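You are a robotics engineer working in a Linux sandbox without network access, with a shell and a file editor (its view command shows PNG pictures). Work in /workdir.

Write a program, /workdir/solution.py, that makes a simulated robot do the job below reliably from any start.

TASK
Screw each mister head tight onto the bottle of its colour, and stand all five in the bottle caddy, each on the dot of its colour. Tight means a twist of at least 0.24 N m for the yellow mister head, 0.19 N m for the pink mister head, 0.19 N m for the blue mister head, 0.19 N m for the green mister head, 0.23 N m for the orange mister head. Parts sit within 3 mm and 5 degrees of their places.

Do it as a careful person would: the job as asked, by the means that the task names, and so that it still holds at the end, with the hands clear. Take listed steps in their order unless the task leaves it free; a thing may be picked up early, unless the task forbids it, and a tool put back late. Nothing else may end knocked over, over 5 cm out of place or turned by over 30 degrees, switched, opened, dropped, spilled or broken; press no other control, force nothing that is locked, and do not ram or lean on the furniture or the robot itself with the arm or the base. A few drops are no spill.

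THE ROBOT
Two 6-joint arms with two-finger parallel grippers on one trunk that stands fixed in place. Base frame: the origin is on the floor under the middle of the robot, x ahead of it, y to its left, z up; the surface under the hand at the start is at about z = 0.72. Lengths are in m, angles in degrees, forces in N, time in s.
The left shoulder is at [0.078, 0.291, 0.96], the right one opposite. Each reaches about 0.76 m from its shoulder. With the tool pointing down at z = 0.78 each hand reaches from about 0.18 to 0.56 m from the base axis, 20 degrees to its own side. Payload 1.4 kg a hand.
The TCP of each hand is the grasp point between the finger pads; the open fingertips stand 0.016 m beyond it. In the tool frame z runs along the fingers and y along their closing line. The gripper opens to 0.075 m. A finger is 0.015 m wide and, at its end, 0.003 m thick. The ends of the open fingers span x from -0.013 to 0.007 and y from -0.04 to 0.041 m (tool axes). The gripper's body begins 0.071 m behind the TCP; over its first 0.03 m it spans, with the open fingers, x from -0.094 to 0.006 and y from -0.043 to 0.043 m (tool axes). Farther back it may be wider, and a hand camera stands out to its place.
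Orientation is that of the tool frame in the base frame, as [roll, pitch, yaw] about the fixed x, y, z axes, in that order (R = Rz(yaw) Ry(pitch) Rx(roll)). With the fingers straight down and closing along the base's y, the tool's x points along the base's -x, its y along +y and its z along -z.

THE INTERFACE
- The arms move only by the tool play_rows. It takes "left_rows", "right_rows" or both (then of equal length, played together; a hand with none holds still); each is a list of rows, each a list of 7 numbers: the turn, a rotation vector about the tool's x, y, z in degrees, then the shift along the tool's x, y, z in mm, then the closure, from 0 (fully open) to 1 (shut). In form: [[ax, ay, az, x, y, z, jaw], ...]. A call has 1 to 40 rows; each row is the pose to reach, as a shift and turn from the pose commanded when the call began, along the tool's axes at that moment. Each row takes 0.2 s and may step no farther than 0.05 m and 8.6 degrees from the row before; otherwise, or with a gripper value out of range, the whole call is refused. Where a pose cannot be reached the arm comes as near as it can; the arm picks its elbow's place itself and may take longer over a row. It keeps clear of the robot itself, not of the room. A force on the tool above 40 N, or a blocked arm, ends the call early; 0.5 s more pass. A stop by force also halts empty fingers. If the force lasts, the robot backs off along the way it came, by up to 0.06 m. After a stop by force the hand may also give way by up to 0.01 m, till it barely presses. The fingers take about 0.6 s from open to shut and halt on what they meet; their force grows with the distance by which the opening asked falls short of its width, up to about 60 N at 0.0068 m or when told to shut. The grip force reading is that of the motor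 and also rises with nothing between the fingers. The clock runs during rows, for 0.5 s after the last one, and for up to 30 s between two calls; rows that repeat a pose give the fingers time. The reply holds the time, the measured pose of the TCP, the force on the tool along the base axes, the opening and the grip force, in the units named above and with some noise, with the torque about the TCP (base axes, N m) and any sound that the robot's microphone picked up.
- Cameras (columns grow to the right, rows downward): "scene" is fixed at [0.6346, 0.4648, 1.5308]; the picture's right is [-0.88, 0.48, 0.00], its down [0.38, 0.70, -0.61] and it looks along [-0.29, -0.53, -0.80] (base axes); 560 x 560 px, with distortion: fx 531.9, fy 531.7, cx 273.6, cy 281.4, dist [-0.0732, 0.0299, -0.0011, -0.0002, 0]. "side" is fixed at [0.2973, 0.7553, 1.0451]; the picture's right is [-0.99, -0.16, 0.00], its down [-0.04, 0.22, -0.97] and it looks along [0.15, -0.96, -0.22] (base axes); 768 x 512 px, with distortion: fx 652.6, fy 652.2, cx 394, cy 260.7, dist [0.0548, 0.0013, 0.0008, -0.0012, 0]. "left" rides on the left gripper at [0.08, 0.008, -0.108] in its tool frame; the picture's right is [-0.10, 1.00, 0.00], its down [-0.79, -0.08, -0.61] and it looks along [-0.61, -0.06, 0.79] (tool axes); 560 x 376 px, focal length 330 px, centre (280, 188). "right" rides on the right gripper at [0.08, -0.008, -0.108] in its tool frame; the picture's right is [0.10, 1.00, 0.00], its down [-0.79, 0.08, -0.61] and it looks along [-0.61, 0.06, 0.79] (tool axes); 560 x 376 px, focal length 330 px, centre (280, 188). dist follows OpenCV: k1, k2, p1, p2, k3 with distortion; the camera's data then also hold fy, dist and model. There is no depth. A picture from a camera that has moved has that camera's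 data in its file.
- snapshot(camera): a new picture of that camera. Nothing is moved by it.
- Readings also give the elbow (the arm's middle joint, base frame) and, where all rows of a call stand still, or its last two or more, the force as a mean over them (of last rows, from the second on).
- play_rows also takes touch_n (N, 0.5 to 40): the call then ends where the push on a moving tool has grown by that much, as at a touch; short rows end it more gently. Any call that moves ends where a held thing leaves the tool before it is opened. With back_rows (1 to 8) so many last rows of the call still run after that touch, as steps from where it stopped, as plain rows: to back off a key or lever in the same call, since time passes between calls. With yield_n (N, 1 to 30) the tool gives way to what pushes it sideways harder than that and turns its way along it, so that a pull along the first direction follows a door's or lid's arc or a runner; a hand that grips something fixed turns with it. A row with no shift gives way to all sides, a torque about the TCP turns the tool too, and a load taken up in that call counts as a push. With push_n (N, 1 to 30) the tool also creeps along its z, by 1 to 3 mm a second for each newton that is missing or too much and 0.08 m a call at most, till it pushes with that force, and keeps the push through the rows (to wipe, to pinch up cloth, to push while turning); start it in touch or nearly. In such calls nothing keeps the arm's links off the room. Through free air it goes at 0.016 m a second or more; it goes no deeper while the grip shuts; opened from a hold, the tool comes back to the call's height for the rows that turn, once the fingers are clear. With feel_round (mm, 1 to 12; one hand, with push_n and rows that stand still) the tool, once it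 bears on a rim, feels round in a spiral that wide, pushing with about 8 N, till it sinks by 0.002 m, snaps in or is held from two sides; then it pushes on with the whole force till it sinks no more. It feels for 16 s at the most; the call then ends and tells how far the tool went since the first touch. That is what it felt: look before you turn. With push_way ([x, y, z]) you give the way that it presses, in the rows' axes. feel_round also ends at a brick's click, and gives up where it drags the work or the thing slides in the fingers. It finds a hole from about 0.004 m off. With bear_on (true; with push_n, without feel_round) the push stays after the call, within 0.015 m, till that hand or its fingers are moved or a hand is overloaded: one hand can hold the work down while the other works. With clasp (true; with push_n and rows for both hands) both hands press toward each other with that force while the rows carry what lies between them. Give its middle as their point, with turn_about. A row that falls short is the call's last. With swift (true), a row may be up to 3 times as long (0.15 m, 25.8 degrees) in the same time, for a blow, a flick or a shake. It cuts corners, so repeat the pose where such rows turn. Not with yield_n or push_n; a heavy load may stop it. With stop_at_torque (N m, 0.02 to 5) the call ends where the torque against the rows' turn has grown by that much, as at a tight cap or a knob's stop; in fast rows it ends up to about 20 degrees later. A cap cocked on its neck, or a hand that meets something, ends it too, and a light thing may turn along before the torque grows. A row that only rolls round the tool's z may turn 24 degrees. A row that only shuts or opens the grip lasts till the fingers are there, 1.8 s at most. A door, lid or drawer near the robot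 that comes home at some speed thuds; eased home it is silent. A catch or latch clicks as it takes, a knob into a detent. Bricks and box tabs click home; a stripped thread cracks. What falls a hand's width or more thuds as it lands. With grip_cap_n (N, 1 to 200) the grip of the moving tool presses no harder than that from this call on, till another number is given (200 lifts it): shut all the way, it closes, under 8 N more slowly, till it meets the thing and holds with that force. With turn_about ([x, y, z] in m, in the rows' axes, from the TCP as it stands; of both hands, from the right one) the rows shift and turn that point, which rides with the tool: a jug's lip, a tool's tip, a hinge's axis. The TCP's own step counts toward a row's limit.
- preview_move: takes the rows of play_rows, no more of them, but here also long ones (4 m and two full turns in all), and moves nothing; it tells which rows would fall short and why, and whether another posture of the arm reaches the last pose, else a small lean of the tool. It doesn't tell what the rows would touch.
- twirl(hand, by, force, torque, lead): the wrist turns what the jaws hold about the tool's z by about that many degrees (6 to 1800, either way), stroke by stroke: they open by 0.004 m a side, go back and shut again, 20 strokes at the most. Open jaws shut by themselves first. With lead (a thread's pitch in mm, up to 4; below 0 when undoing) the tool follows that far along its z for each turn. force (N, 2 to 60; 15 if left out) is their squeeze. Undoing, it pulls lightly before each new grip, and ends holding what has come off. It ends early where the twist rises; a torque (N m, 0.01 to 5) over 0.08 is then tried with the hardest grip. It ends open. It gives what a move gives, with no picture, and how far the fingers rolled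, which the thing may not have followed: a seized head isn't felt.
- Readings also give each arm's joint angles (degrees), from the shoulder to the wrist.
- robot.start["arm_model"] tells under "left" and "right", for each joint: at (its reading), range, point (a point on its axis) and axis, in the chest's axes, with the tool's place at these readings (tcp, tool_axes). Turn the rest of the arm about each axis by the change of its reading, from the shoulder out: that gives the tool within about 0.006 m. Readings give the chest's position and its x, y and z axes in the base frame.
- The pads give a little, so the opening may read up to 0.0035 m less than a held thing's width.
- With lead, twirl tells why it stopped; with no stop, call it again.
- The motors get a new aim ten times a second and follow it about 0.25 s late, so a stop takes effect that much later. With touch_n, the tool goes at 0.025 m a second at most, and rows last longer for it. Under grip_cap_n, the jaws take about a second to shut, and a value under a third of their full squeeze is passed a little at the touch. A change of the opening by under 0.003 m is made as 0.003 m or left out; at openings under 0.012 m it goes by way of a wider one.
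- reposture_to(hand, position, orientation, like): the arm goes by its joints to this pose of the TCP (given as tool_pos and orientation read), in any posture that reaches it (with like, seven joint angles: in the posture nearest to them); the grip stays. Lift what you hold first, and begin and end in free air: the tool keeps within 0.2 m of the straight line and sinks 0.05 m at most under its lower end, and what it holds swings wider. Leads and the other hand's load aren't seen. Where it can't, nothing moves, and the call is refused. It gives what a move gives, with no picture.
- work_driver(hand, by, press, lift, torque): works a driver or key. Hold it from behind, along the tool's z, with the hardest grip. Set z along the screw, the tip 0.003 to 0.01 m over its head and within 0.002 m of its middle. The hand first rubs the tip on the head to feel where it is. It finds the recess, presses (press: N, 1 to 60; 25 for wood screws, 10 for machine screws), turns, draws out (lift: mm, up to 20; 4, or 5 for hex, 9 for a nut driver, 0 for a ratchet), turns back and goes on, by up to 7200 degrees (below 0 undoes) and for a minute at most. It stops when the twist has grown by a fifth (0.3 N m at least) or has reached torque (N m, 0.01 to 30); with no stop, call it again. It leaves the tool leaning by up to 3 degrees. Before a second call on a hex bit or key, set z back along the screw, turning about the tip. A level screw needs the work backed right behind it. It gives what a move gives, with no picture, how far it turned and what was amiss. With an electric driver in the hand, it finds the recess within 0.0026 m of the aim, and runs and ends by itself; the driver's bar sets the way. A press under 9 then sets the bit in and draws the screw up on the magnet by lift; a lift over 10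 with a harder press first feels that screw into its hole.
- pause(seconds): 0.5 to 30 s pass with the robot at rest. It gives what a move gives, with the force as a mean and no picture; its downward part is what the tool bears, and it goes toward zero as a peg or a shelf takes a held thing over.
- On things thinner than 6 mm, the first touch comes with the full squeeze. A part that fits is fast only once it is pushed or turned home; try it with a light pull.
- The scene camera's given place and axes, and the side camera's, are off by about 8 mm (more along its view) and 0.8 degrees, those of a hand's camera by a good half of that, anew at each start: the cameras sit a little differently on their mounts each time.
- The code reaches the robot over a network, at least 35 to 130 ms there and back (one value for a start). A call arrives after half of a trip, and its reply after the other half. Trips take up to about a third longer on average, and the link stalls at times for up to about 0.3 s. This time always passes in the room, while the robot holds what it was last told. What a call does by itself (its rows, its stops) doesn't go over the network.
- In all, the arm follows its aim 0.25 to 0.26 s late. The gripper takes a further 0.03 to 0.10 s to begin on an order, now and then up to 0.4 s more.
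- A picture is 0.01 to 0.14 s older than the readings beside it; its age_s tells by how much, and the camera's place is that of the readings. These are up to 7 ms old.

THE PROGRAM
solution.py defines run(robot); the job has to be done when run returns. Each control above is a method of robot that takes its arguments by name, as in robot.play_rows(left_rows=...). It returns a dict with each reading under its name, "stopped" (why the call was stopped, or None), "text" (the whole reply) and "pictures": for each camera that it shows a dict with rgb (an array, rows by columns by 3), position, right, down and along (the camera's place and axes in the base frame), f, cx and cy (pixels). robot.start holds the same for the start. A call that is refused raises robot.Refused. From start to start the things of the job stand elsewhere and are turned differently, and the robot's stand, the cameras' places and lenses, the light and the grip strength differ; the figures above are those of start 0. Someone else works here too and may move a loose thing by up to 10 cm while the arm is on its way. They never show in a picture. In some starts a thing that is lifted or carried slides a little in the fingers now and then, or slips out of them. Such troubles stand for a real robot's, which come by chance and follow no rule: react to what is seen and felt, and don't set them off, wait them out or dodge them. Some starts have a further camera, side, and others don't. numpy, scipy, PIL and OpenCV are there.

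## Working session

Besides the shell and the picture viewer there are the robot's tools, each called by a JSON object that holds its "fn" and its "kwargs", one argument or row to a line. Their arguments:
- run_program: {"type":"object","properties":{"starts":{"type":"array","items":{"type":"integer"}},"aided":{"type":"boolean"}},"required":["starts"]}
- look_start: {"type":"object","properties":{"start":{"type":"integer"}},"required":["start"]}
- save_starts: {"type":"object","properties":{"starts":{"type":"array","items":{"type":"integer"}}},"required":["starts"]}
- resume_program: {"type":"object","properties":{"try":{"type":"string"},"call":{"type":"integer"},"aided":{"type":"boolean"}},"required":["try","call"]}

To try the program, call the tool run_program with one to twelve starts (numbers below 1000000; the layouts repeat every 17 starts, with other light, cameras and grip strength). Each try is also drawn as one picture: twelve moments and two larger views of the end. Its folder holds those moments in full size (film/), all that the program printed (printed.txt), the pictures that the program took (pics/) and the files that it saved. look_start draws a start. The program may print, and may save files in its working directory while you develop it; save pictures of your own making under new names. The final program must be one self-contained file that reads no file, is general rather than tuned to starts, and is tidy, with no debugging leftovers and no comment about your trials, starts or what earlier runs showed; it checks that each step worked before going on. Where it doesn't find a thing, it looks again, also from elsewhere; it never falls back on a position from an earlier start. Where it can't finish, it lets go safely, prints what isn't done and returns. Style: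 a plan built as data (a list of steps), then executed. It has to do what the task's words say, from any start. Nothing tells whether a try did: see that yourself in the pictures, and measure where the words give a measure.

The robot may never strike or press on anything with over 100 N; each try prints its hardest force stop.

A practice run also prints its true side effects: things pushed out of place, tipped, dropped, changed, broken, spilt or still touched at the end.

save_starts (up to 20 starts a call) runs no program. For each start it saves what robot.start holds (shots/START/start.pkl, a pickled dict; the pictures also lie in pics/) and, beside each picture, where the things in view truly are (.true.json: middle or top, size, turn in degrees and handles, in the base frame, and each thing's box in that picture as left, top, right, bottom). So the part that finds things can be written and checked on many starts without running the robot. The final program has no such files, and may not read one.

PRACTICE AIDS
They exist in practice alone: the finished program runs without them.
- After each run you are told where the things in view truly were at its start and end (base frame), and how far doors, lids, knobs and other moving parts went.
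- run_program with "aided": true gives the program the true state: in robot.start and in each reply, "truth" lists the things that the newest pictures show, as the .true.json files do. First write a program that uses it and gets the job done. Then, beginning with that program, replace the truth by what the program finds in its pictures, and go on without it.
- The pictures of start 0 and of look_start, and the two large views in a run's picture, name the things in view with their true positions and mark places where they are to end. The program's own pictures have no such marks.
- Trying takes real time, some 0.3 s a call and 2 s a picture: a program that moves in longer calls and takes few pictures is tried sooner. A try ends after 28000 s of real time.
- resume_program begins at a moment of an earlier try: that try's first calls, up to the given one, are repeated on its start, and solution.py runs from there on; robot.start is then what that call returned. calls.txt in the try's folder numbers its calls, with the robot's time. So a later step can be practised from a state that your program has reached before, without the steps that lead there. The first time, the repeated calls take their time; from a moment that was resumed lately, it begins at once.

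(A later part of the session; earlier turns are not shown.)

```bash
cd /workdir; cat src/g_job.py; cat tools/build.py tools/wrap.py
```

```text
# ---------------------------------------------------------------- the job

THREAD_PITCH = 0.004
STROKE = np.arange(140, -51, -10)    # headings of the right hand while it turns a head on the table
THREAD_HOLDS = 170                   # turn after which a bottle can be lifted by its head
TRIAL_LIFT = 0.03
ALL_YAWS = np.arange(-180, 180, 15)

# Where a mister is tightened: tilted so that the left hand holds it from the side and the right has a long stroke.
IN_AIR = make_pose([0.388, -0.054, 0.975], Rotation.from_rotvec([31, -35, 0], degrees=True)) @ shift(z=-0.037)
AIR_STROKE = np.arange(136, -65, -5)
SIDE_GRIP = shift(z=0.019) @ pointing(-94, 90)
SPARE_TORQUE = 0.25
ON_DOT = 0.0022


def spot_costs(world, thing, spots):
    """What it costs to screw a head on at each of these places; fallen things need room to be picked up."""
    ignore = [thing, world.things.get(("head", thing.colour))]
    tools = standing(spots.T)[:, None] @ shift(z=COLLAR_RESTING + SHROUD.height) @ pointing(STROKE[::3])
    swept = placed_balls(standing(spots.T), np.array([[0, 0, 0.005, 0.038], [0, 0, 0.12, 0.04]]))
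    cost = world.right.strain(tools, SHROUD.opening, ignore).max(-1) + crowding(world.room_beside(swept, ignore))
    for other in world.things.values():
        if other.fallen and not other.holder and other is not thing:
            cost += 12 * np.maximum(0, 0.13 - norm(spots - other.xy, axis=1))
    return cost


def work_spot(world, thing):
    """A free place on the table, no nearer to its edge than the things stood, in all turns."""
    spots = np.array(list(itertools.product(world.area[0][0] + np.arange(0, 0.2, 0.01), np.arange(-0.1, 0.12, 0.01))))
    return standing(spots[(spot_costs(world, thing, spots) + 0.3 * abs(spots[:, 1])).argmin()], ALL_YAWS)


def ready_to_turn(world, thing):
    """Whether the right hand holds the thing from straight above."""
    return thing.holder is world.right and tilt_of(world.right.grip @ DOWN) < 6


def survey(world, _):
    if not world.area:
        world.survey()


def find_parts(world, colour):
    for thing in sorted(world.lost, key=lambda thing: ("caddy", "mister", "bottle", "head").index(thing.kind)):
        if thing.colour in (colour, None):
            world.locate(thing)


def bring_bottle(world, colour):
    """Stands the bottle, with its head if that is on already, where the right hand can turn the head."""
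    thing = world.things.get(("mister", colour)) or world.the("bottle", colour)
    ready = world.seated(colour) if thing.kind == "bottle" else thing.tight or ready_to_turn(world, thing)
    if ready and not thing.fallen:
        return
    here, there = spot_costs(world, thing, np.array([thing.xy, work_spot(world, thing)[0, :2, 3]]))
    if here < there + 0.4 and not (thing.fallen or thing.holder):
        return
    carry = fetch(world, thing, lambda **options: plan_carry(world.arms, thing, work_spot(world, thing), **options))
    set_down(world, carry.arm, carry.goal)


def seat_head(world, colour):
    if ("mister", colour) in world.things or world.seated(colour):
        return
    bottle, head = world.the("bottle", colour), world.the("head", colour)

    def seat(yaw):
        return standing(bottle.xy, yaw, TABLE + COLLAR_RESTING)

    def regrasps(goal, grip):
        lost = (STROKE[0] + 5 - yaw_of(goal @ grip @ DOWN)) % 360
        return 0.25 * (lost > 25) + 0.4 * (lost % 180 > 25)

    def plan():
        for arms in ([world.right], world.arms):
            carry = plan_carry(arms, head, seat(STROKE[0] + ALL_YAWS), [SHROUD], regrasps, bottle)
            if carry.cost < AWKWARD:
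                break
        return carry

    if head.fallen and plan().cost > AWKWARD:
        fetch(world, head, functools.partial(plan_carry, world.arms, head, None, TUBES))
        hand_over(world, head)
    carry = pick_up(world, head, plan)
    arm, yaw, head.fallen = carry.arm, yaw_of(carry.goal), False
    hover(arm, seat(yaw))
    line_up(world, arm, bottle, lambda: seat(yaw), [(0.085, 0.002), (0.015, 0.0018)])
    lower(arm, shift(z=-0.001) @ seat(yaw))
    world.look(arm, arm.other, wanted=[bottle])
    if not world.seated(colour):
        raise Trouble(f"{head} does not sit on its bottle")


def stroke_plan(world, head):
    """The upright grip on a seated head that leaves the right hand the longest stroke."""
    grips, _ = grips_for(SHROUD, [0])
    grip = min(grips, key=lambda grip: (STROKE[0] + 8 - yaw_of(head.pose @ grip @ DOWN)) % 360)
    cost = world.right.strain(head.pose @ grip @ shift(z=[0, -BACK_OFF]), SHROUD.opening, [head]).max()
    return Carry(cost, world.right, SHROUD, grip, head.pose, 0, head.pose)


def bottle_hangs_on(world, mister, bottle):
    """Whether the left camera sees the bottle's band under the lifted head rather than down on the table."""
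    tried, tool, evidence = [], world.right.pose(), 0
    while len(tried) < 4 and abs(evidence) < 0.3 and world.left.watch(
            mister.pose[:3, 3] + [0, 0, 0.03], tried, passing=[tool, shift(z=-TRIAL_LIFT) @ tool]):
        view = world.left.view()
        mask = view.open_for(mister, world.things.values())
        came, stayed = (match(view, bottle.shape, pose, bottle.colour, mask, 8)[0] or 0
                        for pose in (mister.pose, standing(mister.xy)))
        print("   lift check", came, stayed)
        evidence += came - stayed
    return evidence > 0


def start_thread(world, colour):
    """Turns the head while pressing it down; the bottle stays behind by its friction on the table."""
    if ("mister", colour) in world.things:
        return
    bottle, head, arm = world.the("bottle", colour), world.the("head", colour), world.right
    turned = 0
    for _ in range(4):
        if head.holder and not (ready_to_turn(world, head) and yaw_of(arm.pose() @ DOWN) > STROKE[-1] + 30):
            let_go(head.holder, head.pose[2, 3])
        arm.other.park()
        grasp(world, head, lambda: stroke_plan(world, head))
        degrees = min(yaw_of(arm.pose() @ DOWN) - STROKE[-1], THREAD_HOLDS + 30 - turned)
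        if degrees > 5:
            arm.follow(np.array([arm.pose()] * 3), push_n=10)
            arm.turn_about(standing(head.xy), -degrees, push_n=10)
            turned += degrees
        if turned >= THREAD_HOLDS:
            break
    mister = Thing("mister", colour, mister_shape(colour, COLLAR_STARTED), head.pose @ shift(z=-COLLAR_STARTED))
    world.exchange([bottle, arm.release()], [mister])
    arm.hold(mister, MISTER_TOP)
    arm.line(shift(z=TRIAL_LIFT) @ arm.pose(), stride=0.008)
    if not bottle_hangs_on(world, mister, bottle):
        bottle.pose, head.pose = standing(mister.xy), mister.pose @ shift(z=COLLAR_STARTED)
        world.exchange([arm.release()], [bottle, head])
        arm.hold(head, SHROUD)
        lower(arm, standing(bottle.xy, yaw_of(head.pose), TABLE + COLLAR_RESTING))
        raise Trouble(f"the thread of {head} has not caught")


def twist_felt(world, mister):
    """The lesser of the torques about the mister's axis that the two hands feel."""
    axis = mister.pose[:3, 2]
    return min(axis @ world.right.reading("moment"), -axis @ world.left.reading("moment"))


def tighten(world, colour):
    """The left hand holds the bottle in the air while the right turns the head, until both feel the twist."""
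    mister, left, right = world.the("mister", colour), world.left, world.right
    if mister.tight:
        return
    pick_up(world, mister, lambda: plan_carry([right], mister, mister.pose[None], pitches=[0]))
    left.park()
    left.open()
    for stroke in range(4):
        flip = yaw_of(right.grip @ DOWN)
        tools = IN_AIR @ turn(Z, AIR_STROKE - flip) @ right.grip
        tools = tools[right.margin(right.joints(tools)) > 3]
        if len(tools) < 10:
            raise Trouble(f"{mister} sits askew in the hand")
        if stroke == 0:
            right.travel(tools[0])
            left.travel(IN_AIR @ SIDE_GRIP @ shift(z=-0.07))
        else:
            back = yaw_of(inv(mister.pose) @ tools[0] @ inv(right.grip)) % 360
            right.turn_about(mister.pose, back)
            right.line(tools[0])
        if mister not in world.look(left, right):
            raise Trouble(f"{mister} is not seen in the hand")
        goal = mister.pose @ turn(Z, -yaw_of(inv(IN_AIR) @ mister.pose)) @ SIDE_GRIP
        left.line(goal, stride=0.012)
        left.settle(goal)
        left.shut(60)
        if abs(left.opening - 0.054) > 0.006:
            raise Trouble(f"the left hand missed {mister}")
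        degrees = 5 * (len(tools) - 1) - 15
        print("   from", int((before := mister.pose)[2, 3] * 1000))
        stopped = right.turn_about(mister.pose, -degrees, -THREAD_PITCH * degrees / 360, stop_at_torque=0.35)
        print("   stroke", -yaw_of(inv(before) @ mister.pose) % 360, twist_felt(world, mister))
        for _ in range(16 if stopped else 0):
            right.turn_about(mister.pose, -3, hold=2)
            print("   proof", mister.pose[:3, 2] @ right.reading("moment"), mister.pose[:3, 2] @ left.reading("moment"))
            mister.tight = twist_felt(world, mister) > TIGHT[colour] + SPARE_TORQUE
            if mister.tight or right.margin(right.joints()) < 1:
                break
        if mister.tight:
            mister.shape = mister_shape(colour, COLLAR_TIGHT)
            mister.pose = mister.pose @ shift(z=COLLAR_STARTED - COLLAR_TIGHT)
            right.hold(mister, MISTER_TOP)
        left.open()
        left.line(left.pose() @ shift(z=-0.07))
        if mister.tight:
            return left.park()
    raise Trouble(f"{mister} does not come tight")


def dot(world, colour, yaw=0.0):
    middle = apply(world.the("caddy").pose, np.array([[*world.cells[colour], 0]]))[0]
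    return standing(middle, yaw, TABLE + CADDY_FLOOR)


def off_dot(world, mister):
    return norm(mister.xy - dot(world, mister.colour)[:2, 3])


def stand_in_caddy(world, colour):
    mister, caddy = world.the("mister", colour), world.the("caddy")
    if mister.support:
        return
    others = np.array([dot(world, other)[:2, 3] for other in TIGHT if other != colour])

    def in_the_way(goal, _):
        return crowding(norm((goal @ shift(x=0.045))[..., None, :2, 3] - others, axis=-1).min(-1) - 0.04)

    def plan(**options):
        return plan_carry(world.arms, mister, dot(world, colour, ALL_YAWS), dislike=in_the_way, **options)

    if mister.holder and plan().cost > 0.6:
        regrasp(world, mister, plan, work_spot(world, mister))
    carry = pick_up(world, mister, plan)
    arm, yaw = carry.arm, yaw_of(carry.goal)
    hover(arm, carry.goal)
    line_up(world, arm, caddy, lambda: dot(world, colour, yaw), [(0.045, 0.002), (0.0012, 0.0014)])
    let_go(arm, TABLE + CADDY_FLOOR)
    if not world.look(arm, arm.other, wanted=[mister, caddy]) >= {mister, caddy}:
        world.search(mister, caddy)
    print("   off dot", off_dot(world, mister))
    if off_dot(world, mister) > ON_DOT:
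        raise Trouble(f"{mister} stands {1000 * off_dot(world, mister):.1f} mm off its dot")
    mister.support, mister.berth = caddy, inv(caddy.pose) @ mister.pose


def inspect(world, _):
    """Looks at each mister in the caddy once more, since the hands have worked next to it."""
    caddy, unchecked = world.the("caddy"), {thing for thing in world.things.values() if thing.support}
    for arm in world.viewpoints(caddy.pose[:3, 3] + [0, 0, 0.05], [caddy, *unchecked]):
        seen = world.look(arm, wanted=[caddy, *unchecked])
        unchecked -= {mister for mister in seen & unchecked
                      if caddy in seen and off_dot(world, mister) < ON_DOT + 0.0004}
        if not unchecked:
            return
    for mister in unchecked:
        mister.support = None
    raise Trouble(", ".join(f"{mister} is not seen on its dot" for mister in unchecked))


def clear_hands(world, _):
    for arm in world.arms:
        arm.park()


Step = namedtuple("Step", "action colour")
PLAN = [Step(survey, None),
        *(Step(action, colour) for colour in TIGHT
          for action in (find_parts, bring_bottle, seat_head, start_thread, tighten, stand_in_caddy)),
        Step(inspect, None),
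        Step(clear_hands, None)]
ATTEMPTS = 5


def get_clear(arm):
    """After a trouble: an empty hand opens and backs off, and a low load is lifted straight up."""
    if not arm.load:
        if arm.jaw == 1:
            arm.open(np.clip(arm.opening + 0.02, SHROUD.opening, OPEN))
        if arm.clearance(arm.joints()) < 0.008:
            arm.line(arm.pose() @ shift(z=-BACK_OFF), stride=0.01)
    elif arm.clearance(arm.joints()) < 0.004 and tilt_of(arm.load.pose) < 15:
        floor = TABLE + (COLLAR_RESTING if arm.load.kind == "head" else CADDY_FLOOR)
        arm.line(shift(z=max(0, floor + LIFT[arm.load.kind] - arm.load.pose[2, 3])) @ arm.pose(), stride=0.01)


def put_away(world, arm):
    """Frees a hand: a head goes back to where it came from, anything else to a free place on the table."""
    thing = arm.load
    with contextlib.suppress(Trouble):
        hover(arm, thing.taken_from if thing.kind == "head" else plan_carry([arm], thing, work_spot(world, thing)).goal)
    with contextlib.suppress(Trouble):
        lowest = placed_balls(thing.pose, thing.shape.balls) @ [0, 0, 1, -1]
        arm.line(shift(z=TABLE - lowest.min()) @ arm.pose(), stride=0.008, touch_n=6)
    with contextlib.suppress(Trouble):
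        if arm.load:
            let_go(arm, thing.pose[2, 3])


def execute(world, plan):
    """Does the steps in turn. After a trouble it begins again, and each step skips what is done already.

    A colour, or another step, that keeps failing is left out.
    """
    troubles, index = Counter(), 0
    while index < len(plan) and troubles[survey] < ATTEMPTS:
        action, colour = plan[index]
        index += 1
        try:
            if troubles[colour or action] < ATTEMPTS:
                action(world, colour)
        except Trouble as trouble:
            print(f"{action.__name__.replace('_', ' ')}: {trouble}")
            troubles[colour or action] += 1
            index = 0
            for arm in sorted(world.arms, key=lambda arm: bool(arm.load)):
                with contextlib.suppress(Trouble):
                    get_clear(arm)
                if arm.load and troubles[colour or action] == ATTEMPTS:
                    put_away(world, arm)


def undone(world):
    for colour in TIGHT:
        mister = world.things.get(("mister", colour))
        if not (mister and mister.tight):
            yield f"the {colour} head is not screwed tight onto its bottle"
        if not (mister and mister.support):
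            yield f"the {colour} mister does not stand on its dot"


def run(robot):
    world = World(robot)
    for cost_limit in (TOO_COSTLY, 3 * TOO_COSTLY):    # what is left over is tried again, in tighter spots too
        if any(undone(world)):
            world.cost_limit = cost_limit
            execute(world, PLAN)
    for task in undone(world):
        print(f"Not done: {task}.")
import sys,glob,base64,os,re
s=''.join(open(f).read() for f in sorted(glob.glob('/workdir/src/[a-z]_*.py')))
if sys.argv[1:]!=['final']:
    w=open('/workdir/tools/wrap.py').read()
    if sys.argv[1:]:
        f=glob.glob(f'/workdir/runs/{sys.argv[1]}*/state_*_{sys.argv[2]}.pkl');f=sorted(f,key=lambda x:int(x.split('_')[-2]))[int(sys.argv[3]) if sys.argv[3:] else 0];n=int(f.split('_')[-2])
        w=w.replace('_STATE=None',f'_STATE=({sys.argv[2]},{base64.b64encode(open(f,"rb").read())!r},{n})');print('resume',f.split('/')[-2],'call',n)
    if os.environ.get('DROPS'): w=w.replace('_DROPS=None','_DROPS='+repr(os.environ['DROPS'].split(',')))
    s+=w
else:
    s=re.sub(r'(?m)^ *print\("   .*\n','',s).rstrip()+'\n'
compile(s,'solution','exec');open('/workdir/solution.py','w').write(s)


import pickle as _pk, builtins as _bi, threading as _th, os as _os, traceback as _tb, time as _tm, sys as _sy, io as _io, base64 as _b64
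np.set_printoptions(precision=3,suppress=True,linewidth=200,legacy='1.25')
_STATE=None
def print(*a):
    h,REC.head=REC.head,None
    if h: print(*h)
    with open('out.txt','a') as f: _bi.print(REC.n,*[round(x,4) if isinstance(x,float) else x for x in a],file=f)
class _Rec:
    def __init__(s,robot): s.robot=robot;s.start=robot.start;s.Refused=robot.Refused;s.n=0;s.f=open('rec.pkl','wb');_pk.dump(robot.start,s.f);s.truth={t['name']:t for t in robot.start.get('truth') or []};s.gauge=np.eye(4);s.live=0;s.drop=None;s.head=None;s.odn=0
    def __getattr__(s,name):
        def f(**k):
            d=s.drop
            if d and name=='play_rows' and d[0].load and d[0].name+'_rows' in k and 'push_n' not in k:
                key=d[0].name+'_rows';rows=[list(x) for x in k[key]];i=max(0,int(d[1]/.2));d[1]-=.2*len(rows)+.5
                if i<len(rows):
                    s.drop=None;rows=rows[:i+3]
                    for x in rows[i:]: x[6]=max(0,1-(d[0].opening+.02)/OPEN)
                    print('   INJECT drop of',d[0].load,'row',i);f(**{**k,key:rows})
                    return dict(f(**{key:[[0]*6+[1.]]*2}),stopped='the held thing left the tool')
            r=getattr(s.robot,name)(**k);s.n+=1;_pk.dump((name,k,r),s.f);s.f.flush()
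            if name=='snapshot': s.truth.update({t['name']:t for t in r.get('truth') or []})
            if r.get('stopped'): print('   stopped:',r['stopped'][:110])
            for l in r.get('text','').split('\n'):
                if 'sound' in l or 'heard' in l: print('   ',l[:120])
            return r
        return f
def _err(th):
    """believed minus true centre (mm), with the true tilt"""
    out=[]
    if th.kind=='stand': return None
    for kind in {'mister':('bottle','head')}.get(th.kind,(th.kind,)):
        t=REC.truth.get('bottle caddy' if kind=='caddy' else f'{th.colour} mister {kind}')
        if not t: return None
        c={'caddy':[0,0,.02],'bottle':[0,0,.0458],'head':[.012,0,-.0077+(th.kind=='mister')*(COLLAR_TIGHT if th.tight else .081)]}[kind]
        out.append((apply(th.pose,np.array([c]))[0],np.array(t['centre']),t))
    return out
_survey=World.survey
def _sv(w):
    _survey(w)
    P=[e[0] for e in map(_err,w.things.values()) if e]
    if len(P)>3:
        A,B=np.array([p[0][:2] for p in P]),np.array([p[1][:2] for p in P]);a,b=A-A.mean(0),B-B.mean(0)
        R=turn(Z,np.degrees(np.arctan2((a[:,0]*b[:,1]-a[:,1]*b[:,0]).sum(),(a*b).sum())));REC.gauge=shift(*B.mean(0))@R@shift(*-A.mean(0))
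        print('survey err',(norm(apply(REC.gauge,np.array([p[0] for p in P]))[:,:2]-B,axis=1)*1000).round(1))
    print('survey',len(w.things),*[(a.calibration*([1]*6+([1000]*3+[1]*3)*2)).round(1)[[3,4,5,6,7,8,12]] for a in w.arms])
World.survey=_sv
_look=World.look
def _lk(w,*arms,wanted=()):
    before={t:t.pose for t in w.things.values()}
    seen=_look(w,*arms,wanted=wanted);o=[]
    for t in w.things.values():
        d=step_between(before[t],t.pose)
        if t.kind!='stand' and (t.holder or t in wanted or norm(d[:3])>.004):
            s=f"{(t.colour or '')[:2]}-{t.kind[0]}{'*' if t.holder else ''}"
            if t not in seen: o.append(s+' UNSEEN');continue
            s+=f" d{(d[:3]*1000).round(1)}"+(f" tilt {tilt_of(t.pose):.1f}" if t.kind!='caddy' else '')
            for b,c,tt in _err(t) or []: s+=f" e{((apply(REC.gauge,b[None])[0]-c)*1000).round(1)}"
            if _err(t) and t.kind!='caddy': s+=f" T{tt['tilt']}"
            o.append(s.replace('[ ','[').replace('  ',' ').replace('  ',' '))
    print('  ',_sy._getframe(1).f_code.co_name,''.join(a.name[0] for a in arms),' | '.join(o))
    return seen
World.look=_lk
_sic=stand_in_caddy
def _od(w,m):
    t,c=REC.truth.get(f'{m.colour} mister bottle'),REC.truth.get('bottle caddy')
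    if t and c and _sy._getframe(1).f_code.co_name=='stand_in_caddy' and getattr(REC,'odn')!=REC.n:
        REC.odn=REC.n;yaw=c['yaw']+180*(abs(wrap(c['yaw']-yaw_of(w.the('caddy').pose)))>90)
        print('   vec',*((m.xy-dot(w,m.colour)[:2,3])*1000).round(2),*((np.array(t['centre'][:2])-apply(standing(c['centre'],yaw),np.array([[*w.cells[m.colour],0]]))[0,:2])*1000).round(2))
    return _od0(w,m)
_od0,off_dot=off_dot,_od
_pu=pick_up
def pick_up(w,th,plan):
    held=th.holder;c=_pu(w,th,plan);c=c._replace(goal=th.pose) if c.goal is None else c;T=c.goal@c.grip@DOWN
    print('   carry',c.arm.name,'held' if held else '',f'h {c.how.height:.3f} pitch {tilt_of(T):.0f} twist {c.twist} cost {c.cost:.2f} w {c.arm.opening} goal',c.goal[:2,3],f'heading {yaw_of(T):.0f}');return c
class _P(_pk.Pickler):
    def persistent_id(s,o):
        if o is REC: return 'REC'
        if isinstance(o,type) and o.__name__ in('World','Arm','Thing','Part','Shape','View','Grasp'): return o.__name__
class _U(_pk.Unpickler):
    def persistent_load(s,p): return globals()[p]
if _STATE:
    def _init(w,robot):
        w0,REC.gauge,REC.truth=_U(_io.BytesIO(_b64.b64decode(_STATE[1]))).load();w.__dict__.update(w0.__dict__);REC.n=_STATE[2]
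        for a in w.arms: a.world=w
    World.__init__=_init
def _wrap(i,step):
    def action(w,c):
        if _STATE and i<_STATE[0] and not REC.live: return
        REC.live=1
        if i:
            with open(f'state_{REC.n}_{i}.pkl','wb') as f: _P(f).dump((w,REC.gauge,REC.truth))
        REC.head=('##',i,step.action.__name__,c,'t',w.reply['t']);n=REC.n
        step.action(w,c)
        if REC.n==n and i: _os.remove(f'state_{n}_{i}.pkl')
    action.__name__=step.action.__name__
    return step._replace(action=action)
_DROPS=None
PLAN=[_wrap(i,s) for i,s in enumerate(PLAN)];survey=PLAN[0].action
_run=run
def run(robot):
    global REC
    t=_th.Timer(3300,lambda:_os._exit(3));t.daemon=True;t.start()
    REC=_Rec(robot);t0=_tm.time()
    if _DROPS:
        g=np.random.default_rng(int(abs(robot.start['left_tool_pos'][0])*1e6)+int(abs(robot.start['right_tool_pos'][1])*1e5))
        want={(k,c) for k,c in zip(_DROPS,g.permutation(list(TIGHT)))}
        def _loc(w,t,locate=World.locate,n=Counter()):
            if n[t.key]>=2: raise Trouble(f'{t} given up')
            n[t.key]+=1
            try: locate(w,t);n[t.key]-=1
            finally: print('   TRUE',*[(x['centre'],x['yaw'],x['tilt']) for x in REC.truth.values() if x['name'] in (f'{t.colour} mister {t.kind}',f'{t.colour} mister head'*(t.kind=='mister'))])
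        World.locate=_loc
        def _arm(a,t,how,hold=Arm.hold):
            hold(a,t,how)
            if t.key in want and (_sy._getframe(2).f_code.co_name=='pick_up' or t.kind=='mister'):
                want.remove(t.key);REC.drop=[a,{'bottle':g.uniform(1.2,3.5),'head':g.uniform(2.4,4.6),'mister':g.uniform(.6,4.5)}[t.kind]]
        Arm.hold=_arm
    try: _run(REC)
    except Exception: print(_tb.format_exc()[-900:])
    finally: print('calls',REC.n,'real',round(_tm.time()-t0),'cpu',round(_tm.process_time()));t.cancel()
```

```bash
cd /workdir; ls runs | grep ^024; d=$(ls -d runs/024*801*); awk '$1>=570 && $1<=615' $d/out.txt | cut -c1-220; echo; d=$(ls -d runs/024*803*); awk '$1>=30 && $1<=70' $d/out.txt | cut -c1-220; echo;  d=$(ls -d runs/024*804*); awk '$1>=190 && $1<=225' $d/out.txt | cut -c1-220; cat tools/pics.py | head -30
```

```text
024_start801
024_start802
024_start803
024_start804
024_start805
024_start806
024_start807
024_start808
024_start809
024_start810
570    line_up rl or-b d[-0.7 -1.3 0. ] tilt 0.0 e[-0.9 -0.5 -0.2] T0 | or-h* d[-0.6 -0.7 0.4] tilt 0.5 e[0.6 -2. -0.5] T0
574    line_up rl or-b d[0.2 -0.2 0. ] tilt 0.0 e[-0.7 -0.7 -0.2] T0 | or-h* d[0.1 0.1 0. ] tilt 0.3 e[0.1 -2.2 -0.5] T1
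578    seat_head rl or-b d[-1.2 0.2 0. ] tilt 0.0 e[-0.9 -0.6 -0.2] T1 | or-h* d[0.3 -0.4 -0. ] tilt 0.4 e[-0.3 -1.2 -0.1] T1
584 ## 28 start_thread orange t 1071.9
584    watch left 1.3 -90 68 -50 0.3
585    lift check 0.5745 0.0
585 ## 29 tighten orange t 1088.6
585    carry right held h 0.118 pitch 0 twist 0 cost 0.05 w 0.0181 goal [0.248 0.04 ] heading -50
587    INJECT drop of the orange mister row 10
588     heard: thud
589     heard: thud, thud
589 tighten: the orange mister slipped out of the right hand

32 ## 0 survey None t 0.0
32 survey err [0.3 0.  0.9 0.5 1.  0.3 0.5 0.6 1.1 0.1 0.6]
32 survey 12 [ -3.3   2.1   0.   -1.8  -4.5   0.5 -14.1] [-0.6 -2.   3.1  0.5  1.9 -1.5  3.8]
36 ## 2 bring_bottle yellow t 46.7
36    grasp l ye-b d[0.3 0.1 -0. ] tilt 0.0 e[0.3 0.1 -0.2] T0
40    carry left  h 0.080 pitch 0 twist 0 cost 0.00 w 0.0303 goal [ 0.259 -0.   ] heading 25
40    INJECT drop of the yellow bottle row 6
41     heard: thud
42 bring bottle: the yellow bottle slipped out of the left hand

190    recognise the pink bottle 0.7121 [0.554 0.044 0.746] 85.9984
190    TRUE ([0.577, 0.012, 0.749], -144.0, 87)
190 ## 8 bring_bottle pink t 375.1
190 bring bottle: no way to carry the pink bottle was found
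190 ## 8 bring_bottle pink t 375.1
190 bring bottle: no way to carry the pink bottle was found
190 ## 8 bring_bottle pink t 375.1
190 bring bottle: no way to carry the pink bottle was found
190 ## 8 bring_bottle pink t 375.1
190 bring bottle: no way to carry the pink bottle was found
194 ## 14 bring_bottle blue t 375.1
194    grasp l bl-b d[-0.4 0.7 0. ] tilt 0.0 e[-1. 0.5 -0.2] T0
197    carry left  h 0.080 pitch 0 twist 0 cost 0.00 w 0.0308 goal [ 0.26 -0.09] heading 35
197    INJECT drop of the blue bottle row 3
199     heard: thud, thud
199 bring bottle: the blue bottle slipped out of the left hand
# pics.py RUN FROM TO [step] : all pictures between two calls
exec(open('/workdir/tools/dev.py').read())
st,R=records(sys.argv[1]);ims=[bgr(r['pictures'][k['camera']]['rgb'],f"{n+1}{k['camera'][0]}") for n,(nm,k,r) in enumerate(R) if nm=='snapshot' and int(sys.argv[2])<=n+1<=int(sys.argv[3])][::int(sys.argv[4]) if sys.argv[4:] else 1]
grid(ims,min(2,len(ims)) if len(ims)<5 else 3,scale=1 if len(ims)<5 else .7)
```

```bash
cd /workdir; cat src/a_geometry.py src/b_shapes.py
```

```text
"""Screws five mister heads onto their bottles and stands them on their dots in the caddy.

The hand cameras find everything by fitting small 3-D models to their pictures; the first pictures also
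calibrate the arms. Each bottle is brought to a free spot that both arms reach and gets its head there.
One hand then holds it while the other turns the head tight, and it is set on its dot by sight.
Lengths are in m (shapes in mm), angles in degrees; a pose is a 4 x 4 matrix in the base frame.
"""
import contextlib
import functools
import itertools
import math
from collections import Counter, namedtuple

import cv2
import numpy as np
from numpy.linalg import inv, norm
from scipy.spatial import ConvexHull
from scipy.spatial.transform import Rotation

TABLE = 0.72
TIGHT = {"yellow": 0.24, "pink": 0.19, "blue": 0.19, "green": 0.19, "orange": 0.23}


class Trouble(Exception):
    """A step did not work out."""


# ---------------------------------------------------------------- poses and kinematics

X, Y, Z = range(3)
DOWN = np.diag([-1.0, 1, -1, 1])
JOINT_MIN = np.array([-148, -88, 24, -88, 2, -118.0])
JOINT_MAX = np.array([173, 118, 175, 88, 178, 118.0])


def turn(axis, degrees):
    angle, i, j = np.radians(degrees), (axis + 1) % 3, (axis + 2) % 3
    pose = np.zeros(np.shape(angle) + (4, 4)) + np.eye(4)
    pose[..., i, i] = pose[..., j, j] = np.cos(angle)
    pose[..., j, i], pose[..., i, j] = np.sin(angle), -np.sin(angle)
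    return pose


def shift(x=0.0, y=0.0, z=0.0):
    offset = np.stack(np.broadcast_arrays(x, y, z), -1)
    pose = np.zeros(offset.shape[:-1] + (4, 4)) + np.eye(4)
    pose[..., :3, 3] = offset
    return pose


def make_pose(position, rotation):
    pose = shift(*position)
    pose[:3, :3] = rotation.as_matrix()
    return pose


def moved(pose, step):
    """The pose after a step: a shift and a rotation vector about its own origin, both in outer axes."""
    rotation = Rotation.from_rotvec(step[3:], degrees=True) * Rotation.from_matrix(pose[:3, :3])
    return make_pose(pose[:3, 3] + step[:3], rotation)


def step_between(a, b):
    """The step that `moved` needs to take pose a to pose b."""
    rotation = Rotation.from_matrix(b[..., :3, :3] @ np.swapaxes(a[..., :3, :3], -1, -2))
    return np.concatenate([b[..., :3, 3] - a[..., :3, 3], rotation.as_rotvec(degrees=True)], -1)


def apply(pose, points):
    return points @ np.swapaxes(pose[..., :3, :3], -1, -2) + pose[..., None, :3, 3]


def yaw_of(pose):
    return np.degrees(np.arctan2(pose[..., 1, 0], pose[..., 0, 0]))


def tilt_of(pose):
    return math.degrees(math.acos(np.clip(pose[2, 2], -1, 1)))


def wrap(degrees):
    return (degrees + 180) % 360 - 180


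def standing(xy, yaw=0.0, z=TABLE):
    return shift(xy[0], xy[1], z) @ turn(Z, yaw)


def pointing(heading, pitch=0.0):
    """Tool orientation: fingers down, then pitched forward toward the heading."""
    return turn(Z, heading) @ turn(Y, -np.asarray(pitch, float)) @ DOWN


def scatter(dice, count, reach, degrees):
    """Random poses, with about that much shift and turn along each axis."""
    poses = shift(*dice.normal(0, reach, (3, count)))
    poses[:, :3, :3] = Rotation.from_rotvec(dice.normal(0, degrees, (count, 3)), degrees=True).as_matrix()
    return poses


def link_poses(side, joints):
    """Upper arm, forearm, wrist and tool for joint angles of shape (..., 6); side is 1 on the left."""
    q = np.moveaxis(joints, -1, 0)
    upper = shift(0.06, 0.3 * side, 0.96) @ turn(Z, -side * q[0]) @ shift(x=0.02) @ turn(Y, q[1])
    fore = upper @ shift(z=0.264) @ turn(Y, q[2] - 90)
    wrist = fore @ shift(0.245, 0, 0.06) @ turn(Y, q[3] - 90)
    hand = wrist @ shift(z=-0.074) @ turn(X, side * (q[4] - 90)) @ turn(Z, side * q[5])
    return upper, fore, wrist, hand @ DOWN @ shift(0.044, 0, 0.1663)


def solve_joints(side, tool):
    """Joint angles for tool poses; beyond its reach the arm comes out straight, which is out of range."""
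    hand = tool @ shift(-0.044, 0, -0.1663) @ DOWN
    x, y, z = np.moveaxis(hand[..., :3, 3] - [0.06, 0.3 * side, 0.96], -1, 0)
    swing = np.arctan2(y, x)
    m = turn(Z, -np.degrees(swing)) @ hand
    pitch = np.arctan2(m[..., 0, 2], m[..., 2, 2])
    out, up = np.hypot(x, y) - 0.02 + 0.074 * np.sin(pitch), z + 0.074 * np.cos(pitch)
    span, upper, fore = np.hypot(out, up), 0.264, math.hypot(0.245, 0.06)
    lift = np.arccos(np.clip((span**2 + upper**2 - fore**2) / (2 * upper * span), -1, 1))
    bend = np.arccos(np.clip((span**2 - upper**2 - fore**2) / (2 * upper * fore), -1, 1))
    shoulder, elbow = np.arctan2(out, up) - lift, bend + math.atan2(0.06, 0.245)
    lean, roll = np.arcsin(np.clip(m[..., 1, 2], -1, 1)), np.arctan2(m[..., 1, 0], m[..., 1, 1])
    return np.degrees(np.stack([-side * swing, shoulder, elbow, pitch - shoulder - elbow + np.pi,
                                np.pi / 2 - side * lean, side * roll], -1))


def joint_margin(joints):
    return np.minimum(joints - JOINT_MIN, JOINT_MAX - joints).min(-1)


# ---------------------------------------------------------------- shapes

CELL_PITCH = 0.068
CELLS = [(i * CELL_PITCH, j * CELL_PITCH / 2) for j in (1, -1) for i in (-1, 0, 1)]
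CADDY_FLOOR = 0.004
COLLAR_IN_STAND = 0.0815    # height of a head's collar over the table while it waits in its stand
COLLAR_RESTING = 0.0825     # and over the bottle's foot, as it is screwed down
COLLAR_STARTED = 0.081
COLLAR_TIGHT = 0.0777


class Part:
    """A convex piece of a thing. Without a colour it only hides; of a hollow one only the rim is seen."""

    def __init__(self, points_mm, colour=None, hollow=False):
        self.points, self.colour, self.hollow = np.array(points_mm, float) / 1000, colour, hollow
        self.planes = np.unique(ConvexHull(self.points).equations.round(6), axis=0)
        self.centre = self.points.mean(0)
        self.radius = norm(self.points - self.centre, axis=1).max()

    def depth(self, eye, rays):
        """How far along each unit ray from the eye the part begins."""
        depth = np.full(len(rays), np.inf)
        to_centre = self.centre - eye
        near = np.nonzero(to_centre @ to_centre - np.maximum(rays @ to_centre, 0) ** 2 < self.radius**2)[0]
        if len(near) and not self.hollow:
            slope = rays[near] @ self.planes[:, :3].T + 1e-12
            reach = -(self.planes[:, :3] @ eye + self.planes[:, 3]) / slope
            enter = np.where(slope < 0, reach, -np.inf).max(1)
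            leave = np.where(slope > 0, reach, np.inf).min(1)
            depth[near] = np.where((enter < leave) & (leave > 0), enter, np.inf)
        return depth


# parts are what the cameras see; blocks (middle, half sizes, corner radius) and balls are for keeping clear.
Shape = namedtuple("Shape", "parts blocks balls")


def lathe(profile, sides=32):
    angle = np.arange(sides) * 2 * np.pi / sides
    return np.vstack([np.c_[r * np.cos(angle), r * np.sin(angle), np.full(sides, z)] for r, z in profile])


def box(xs, ys, zs):
    return np.array(list(itertools.product(xs, ys, zs)), float)


def chain(a, b, radius, count):
    return [[*point, radius] for point in np.linspace(a, b, count)]


def make_shape(parts, blocks_mm, balls_mm):
    return Shape(parts, np.reshape(blocks_mm, (-1, 7)) / 1000, np.reshape(balls_mm, (-1, 4)) / 1000)


def bottle_shape(colour):
    """Origin in the middle of the foot."""
    parts = [Part(lathe([(25.5, 0), (26.5, 2), (26.7, 6), (28.5, 20), (29, 34.7)]), "white"),
             Part(lathe([(29, 34.7), (29, 45.7)]), colour),
             Part(lathe([(29, 45.7), (29, 48.4), (28.4, 50.3), (22, 57), (16.5, 63.6)]), "white"),
             Part(lathe([(16.6, 63.6), (14.5, 77.4)]), "white"),
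             Part(lathe([(11.8, 77.4), (11.8, 91.6)]), "white")]
    balls = [[0, 0, 30, 29], [0, 0, 66, 17], [0, 0, 82, 13]]
    balls += [[*point, 8] for point in lathe([(20, 8), (21, 48)], 8)]
    return make_shape(parts, [[0, 0, 28, 29, 29, 28, 29], [0, 0, 74, 16, 16, 18, 16]], balls)


def head_shape(colour, lift=0.0):
    """Origin on the axis, `lift` below the collar; the nozzle points along x."""
    x, z = np.array([(-20.9, 33.3), (-17.3, 45.2), (-14.7, 47.2), (0.1, 49.3), (12.8, 50.7), (34.6, 48.6),
                     (35, 35.7), (-10.4, 25.6)]).T
    shroud = [np.c_[x - bevel * np.sign(x - 5), np.full(8, y), z - bevel * np.sign(z - 40)]
              for y, bevel in ((-9.5, 0.8), (9.5, 0.8), (-8, 0), (8, 0))]
    trigger = [box(xs, (-4.8, 4.8), (z,)) for xs, z in (((15.7, 27.2), 32), ((32,), 15), ((33.4, 37.9), -1.9))]
    pieces = [(lathe([(15, 0), (15.3, 2), (15.3, 13.5), (13.7, 16.9)]), colour),
              (lathe([(10, 16.9), (10, 32)], 16), "white"),
              (np.vstack(shroud), "white"),
              (lathe([(6.1, 34.8), (6.1, 43.7), (4.6, 45.2)], 16)[:, ::-1] + [0, 0, 42.1], colour),
              (np.vstack(trigger), colour),
              (lathe([(2.3, -66), (2.3, 0)], 8), None)]
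    up = np.array([0, 0, 1000 * lift])
    blocks = np.array([[0, 0, 16, 15.5, 15.5, 16, 15.5], [12, 0, 40, 33.5, 9.5, 11.5, 4], [27, 0, 15, 11, 5, 17, 2]])
    balls = np.array(chain([-12, 0, 41], [38, 0, 41], 11, 6) + chain([24, 0, 26], [35, 0, 2], 6, 4)
                     + chain([0, 0, -63], [0, 0, -10], 3, 6) + [[0, 0, 10, 17]])
    blocks[:, :3] += up
    balls[:, :3] += up
    return make_shape([Part(points + up, hue) for points, hue in pieces], blocks, balls)


def mister_shape(colour, collar):
    """A bottle with its head on, which hides the neck of the one and the tube of the other."""
    bottle, head = bottle_shape(colour), head_shape(colour, collar)
    return Shape(bottle.parts[:-1] + head.parts[:-1], np.vstack([bottle.blocks, head.blocks]),
                 np.vstack([bottle.balls, head.balls]))


def caddy_shape(cells):
    """Origin under the middle, x along the long side; cells gives each colour's place."""
    arc = np.radians(np.arange(0, 91, 15))
    corner = np.c_[90.3 + 14 * np.cos(arc), 56.2 + 14 * np.sin(arc), np.ones(len(arc))]
    shell = [corner * [i, j, z] for i in (1, -1) for j in (1, -1) for z in (1, 39.3)]
    parts = [Part(lathe([(22.2, 3.8), (22.2, 3.9)]) + [1000 * x, 1000 * y, 0], colour)
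             for colour, (x, y) in cells.items()]
    parts += [Part(box((x - 1.2, x + 1.2), (-67, 67), (0, 38))) for x in (-101, -34, 34, 101)]
    parts += [Part(box((-101, 101), (y - 1.2, y + 1.2), (0, 38))) for y in (-67, 0, 67)]
    parts.append(Part(np.vstack(shell), "grey", hollow=True))
    return make_shape(parts, [0, 0, 20, 104, 70, 20, 14], [])


def stand_shape(posts):
    """The drip stand, from the places of its posts (in m)."""
    places = 1000 * np.c_[posts, np.zeros((len(posts), 5))]
    blocks = places[:, None] + [[0, 0, 48, 10, 10, 48, 10], [0, 0, 5, 44, 44, 5, 44]]
    return make_shape([Part(lathe([(8.5, 8), (8.5, 94)], 12) + place[:3]) for place in places], blocks, [])


def finger_part():
    """The finger on the tool's +y side, with its pad at y = 0."""
    return Part(np.vstack([box((-14, 8), (-1, 4), (17,)), box((-94, 12), (-1, 26), (-62,))]))


def hand_balls(opening):
    """Balls round the hand, in the tool frame; those of the finger ends come first."""
    tips, rest = [], chain([-44, 0, -166], [-44, 0, -110], 33, 3) + chain([-10, 0, -128], [75, 0, -128], 9, 5)
    rest.append([95, 0, -128, 21])
    for x in (-78, -44, -10):
        rest += chain([x, -32, -82], [x, 32, -82], 21, 3)
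    for side in (-1, 1):
        y = side * 500 * opening
        tips += [[-3, y + side * 2, 7, 10], [-6, y + side * 3, -8, 12]]
        for out, back, z, radius, count in ((6, -24, -26, 13, 2), (10, -44, -45, 14, 3), (11, -84, -61, 14, 5)):
            rest += chain([-4, y + side * out, z], [back, y + side * out, z], radius, count)
    return np.array(tips + rest) / 1000


FINGER = finger_part()
LINK_BALLS = [np.array(balls) / 1000 for balls in (chain([0, 0, 130], [0, 0, 264], 40, 3),
                                                  chain([0, 0, 50], [245, 0, 60], 42, 6),
                                                  [[45, 0, -25, 40], [60, 0, -74, 42]])]
TRUNK = np.array([[-90, 0, 430, 250, 440, 430, 10], [0, 0, 1200, 50, 50, 400, 20]]) / 1000


def block_distance(blocks, points):
    """Distance from points (..., 3) to the nearest of some upright blocks with rounded corners."""
    over = abs(points[..., None, :] - blocks[:, :3]) - blocks[:, 3:6]
    x, y = over[..., 0] + blocks[:, 6], over[..., 1] + blocks[:, 6]
    side = np.hypot(np.maximum(x, 0), np.maximum(y, 0)) + np.minimum(np.maximum(x, y), 0) - blocks[:, 6]
    outside = np.hypot(np.maximum(side, 0), np.maximum(over[..., 2], 0))
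    return (outside + np.minimum(np.maximum(side, over[..., 2]), 0)).min(-1)


def placed_balls(pose, balls):
    centres = apply(pose, balls[:, :3])
    return np.concatenate([centres, np.broadcast_to(balls[:, 3:], centres.shape[:-1] + (1,))], -1)


def ball_distance(balls, others):
    """The least gap between sets of balls (..., n, 4) and one other set (m, 4)."""
    a, b = balls[..., :3], others[:, :3]
    squares = (a**2).sum(-1)[..., None] + (b**2).sum(-1) - 2 * a @ b.T
    return (np.sqrt(np.maximum(squares, 0)) - balls[..., 3:] - others[:, 3]).min((-1, -2))


# How far a thing may be from where it is believed to be, as a step (shift and rotation vector).
ON_TABLE = np.array([0.04, 0.04, 1e-5, 0.01, 0.01, 10])
PERCHED = np.array([0.04, 0.04, 0.001, 1.5, 1.5, 10])
FALLEN = np.array([0.02, 0.02, 0.02, 20, 20, 20])
IN_HAND = np.array([0.003, 0.003, 0.003, 2.5, 2.5, 2.5])


class Thing:
    """A bottle, head, mister (the two joined), the drip stand or the caddy."""

    def __init__(self, kind, colour, shape, pose, slack=ON_TABLE):
        self.kind, self.colour, self.shape, self.pose, self.slack = kind, colour, shape, pose, slack
        self.holder = self.taken_from = None    # the arm that holds it, and where that found it
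        self.support = self.berth = None        # the caddy once it stands on its dot, and its pose in that
        self.tight = self.fallen = False

    def __str__(self):
        return f"the {self.colour} {self.kind}" if self.colour else f"the {self.kind}"

    @property
    def key(self):
        return self.kind, self.colour

    @property
    def xy(self):
        return self.pose[:2, 3]

    @property
    def hues(self):
        return sorted({part.colour for part in self.shape.parts} & set(TIGHT))
```

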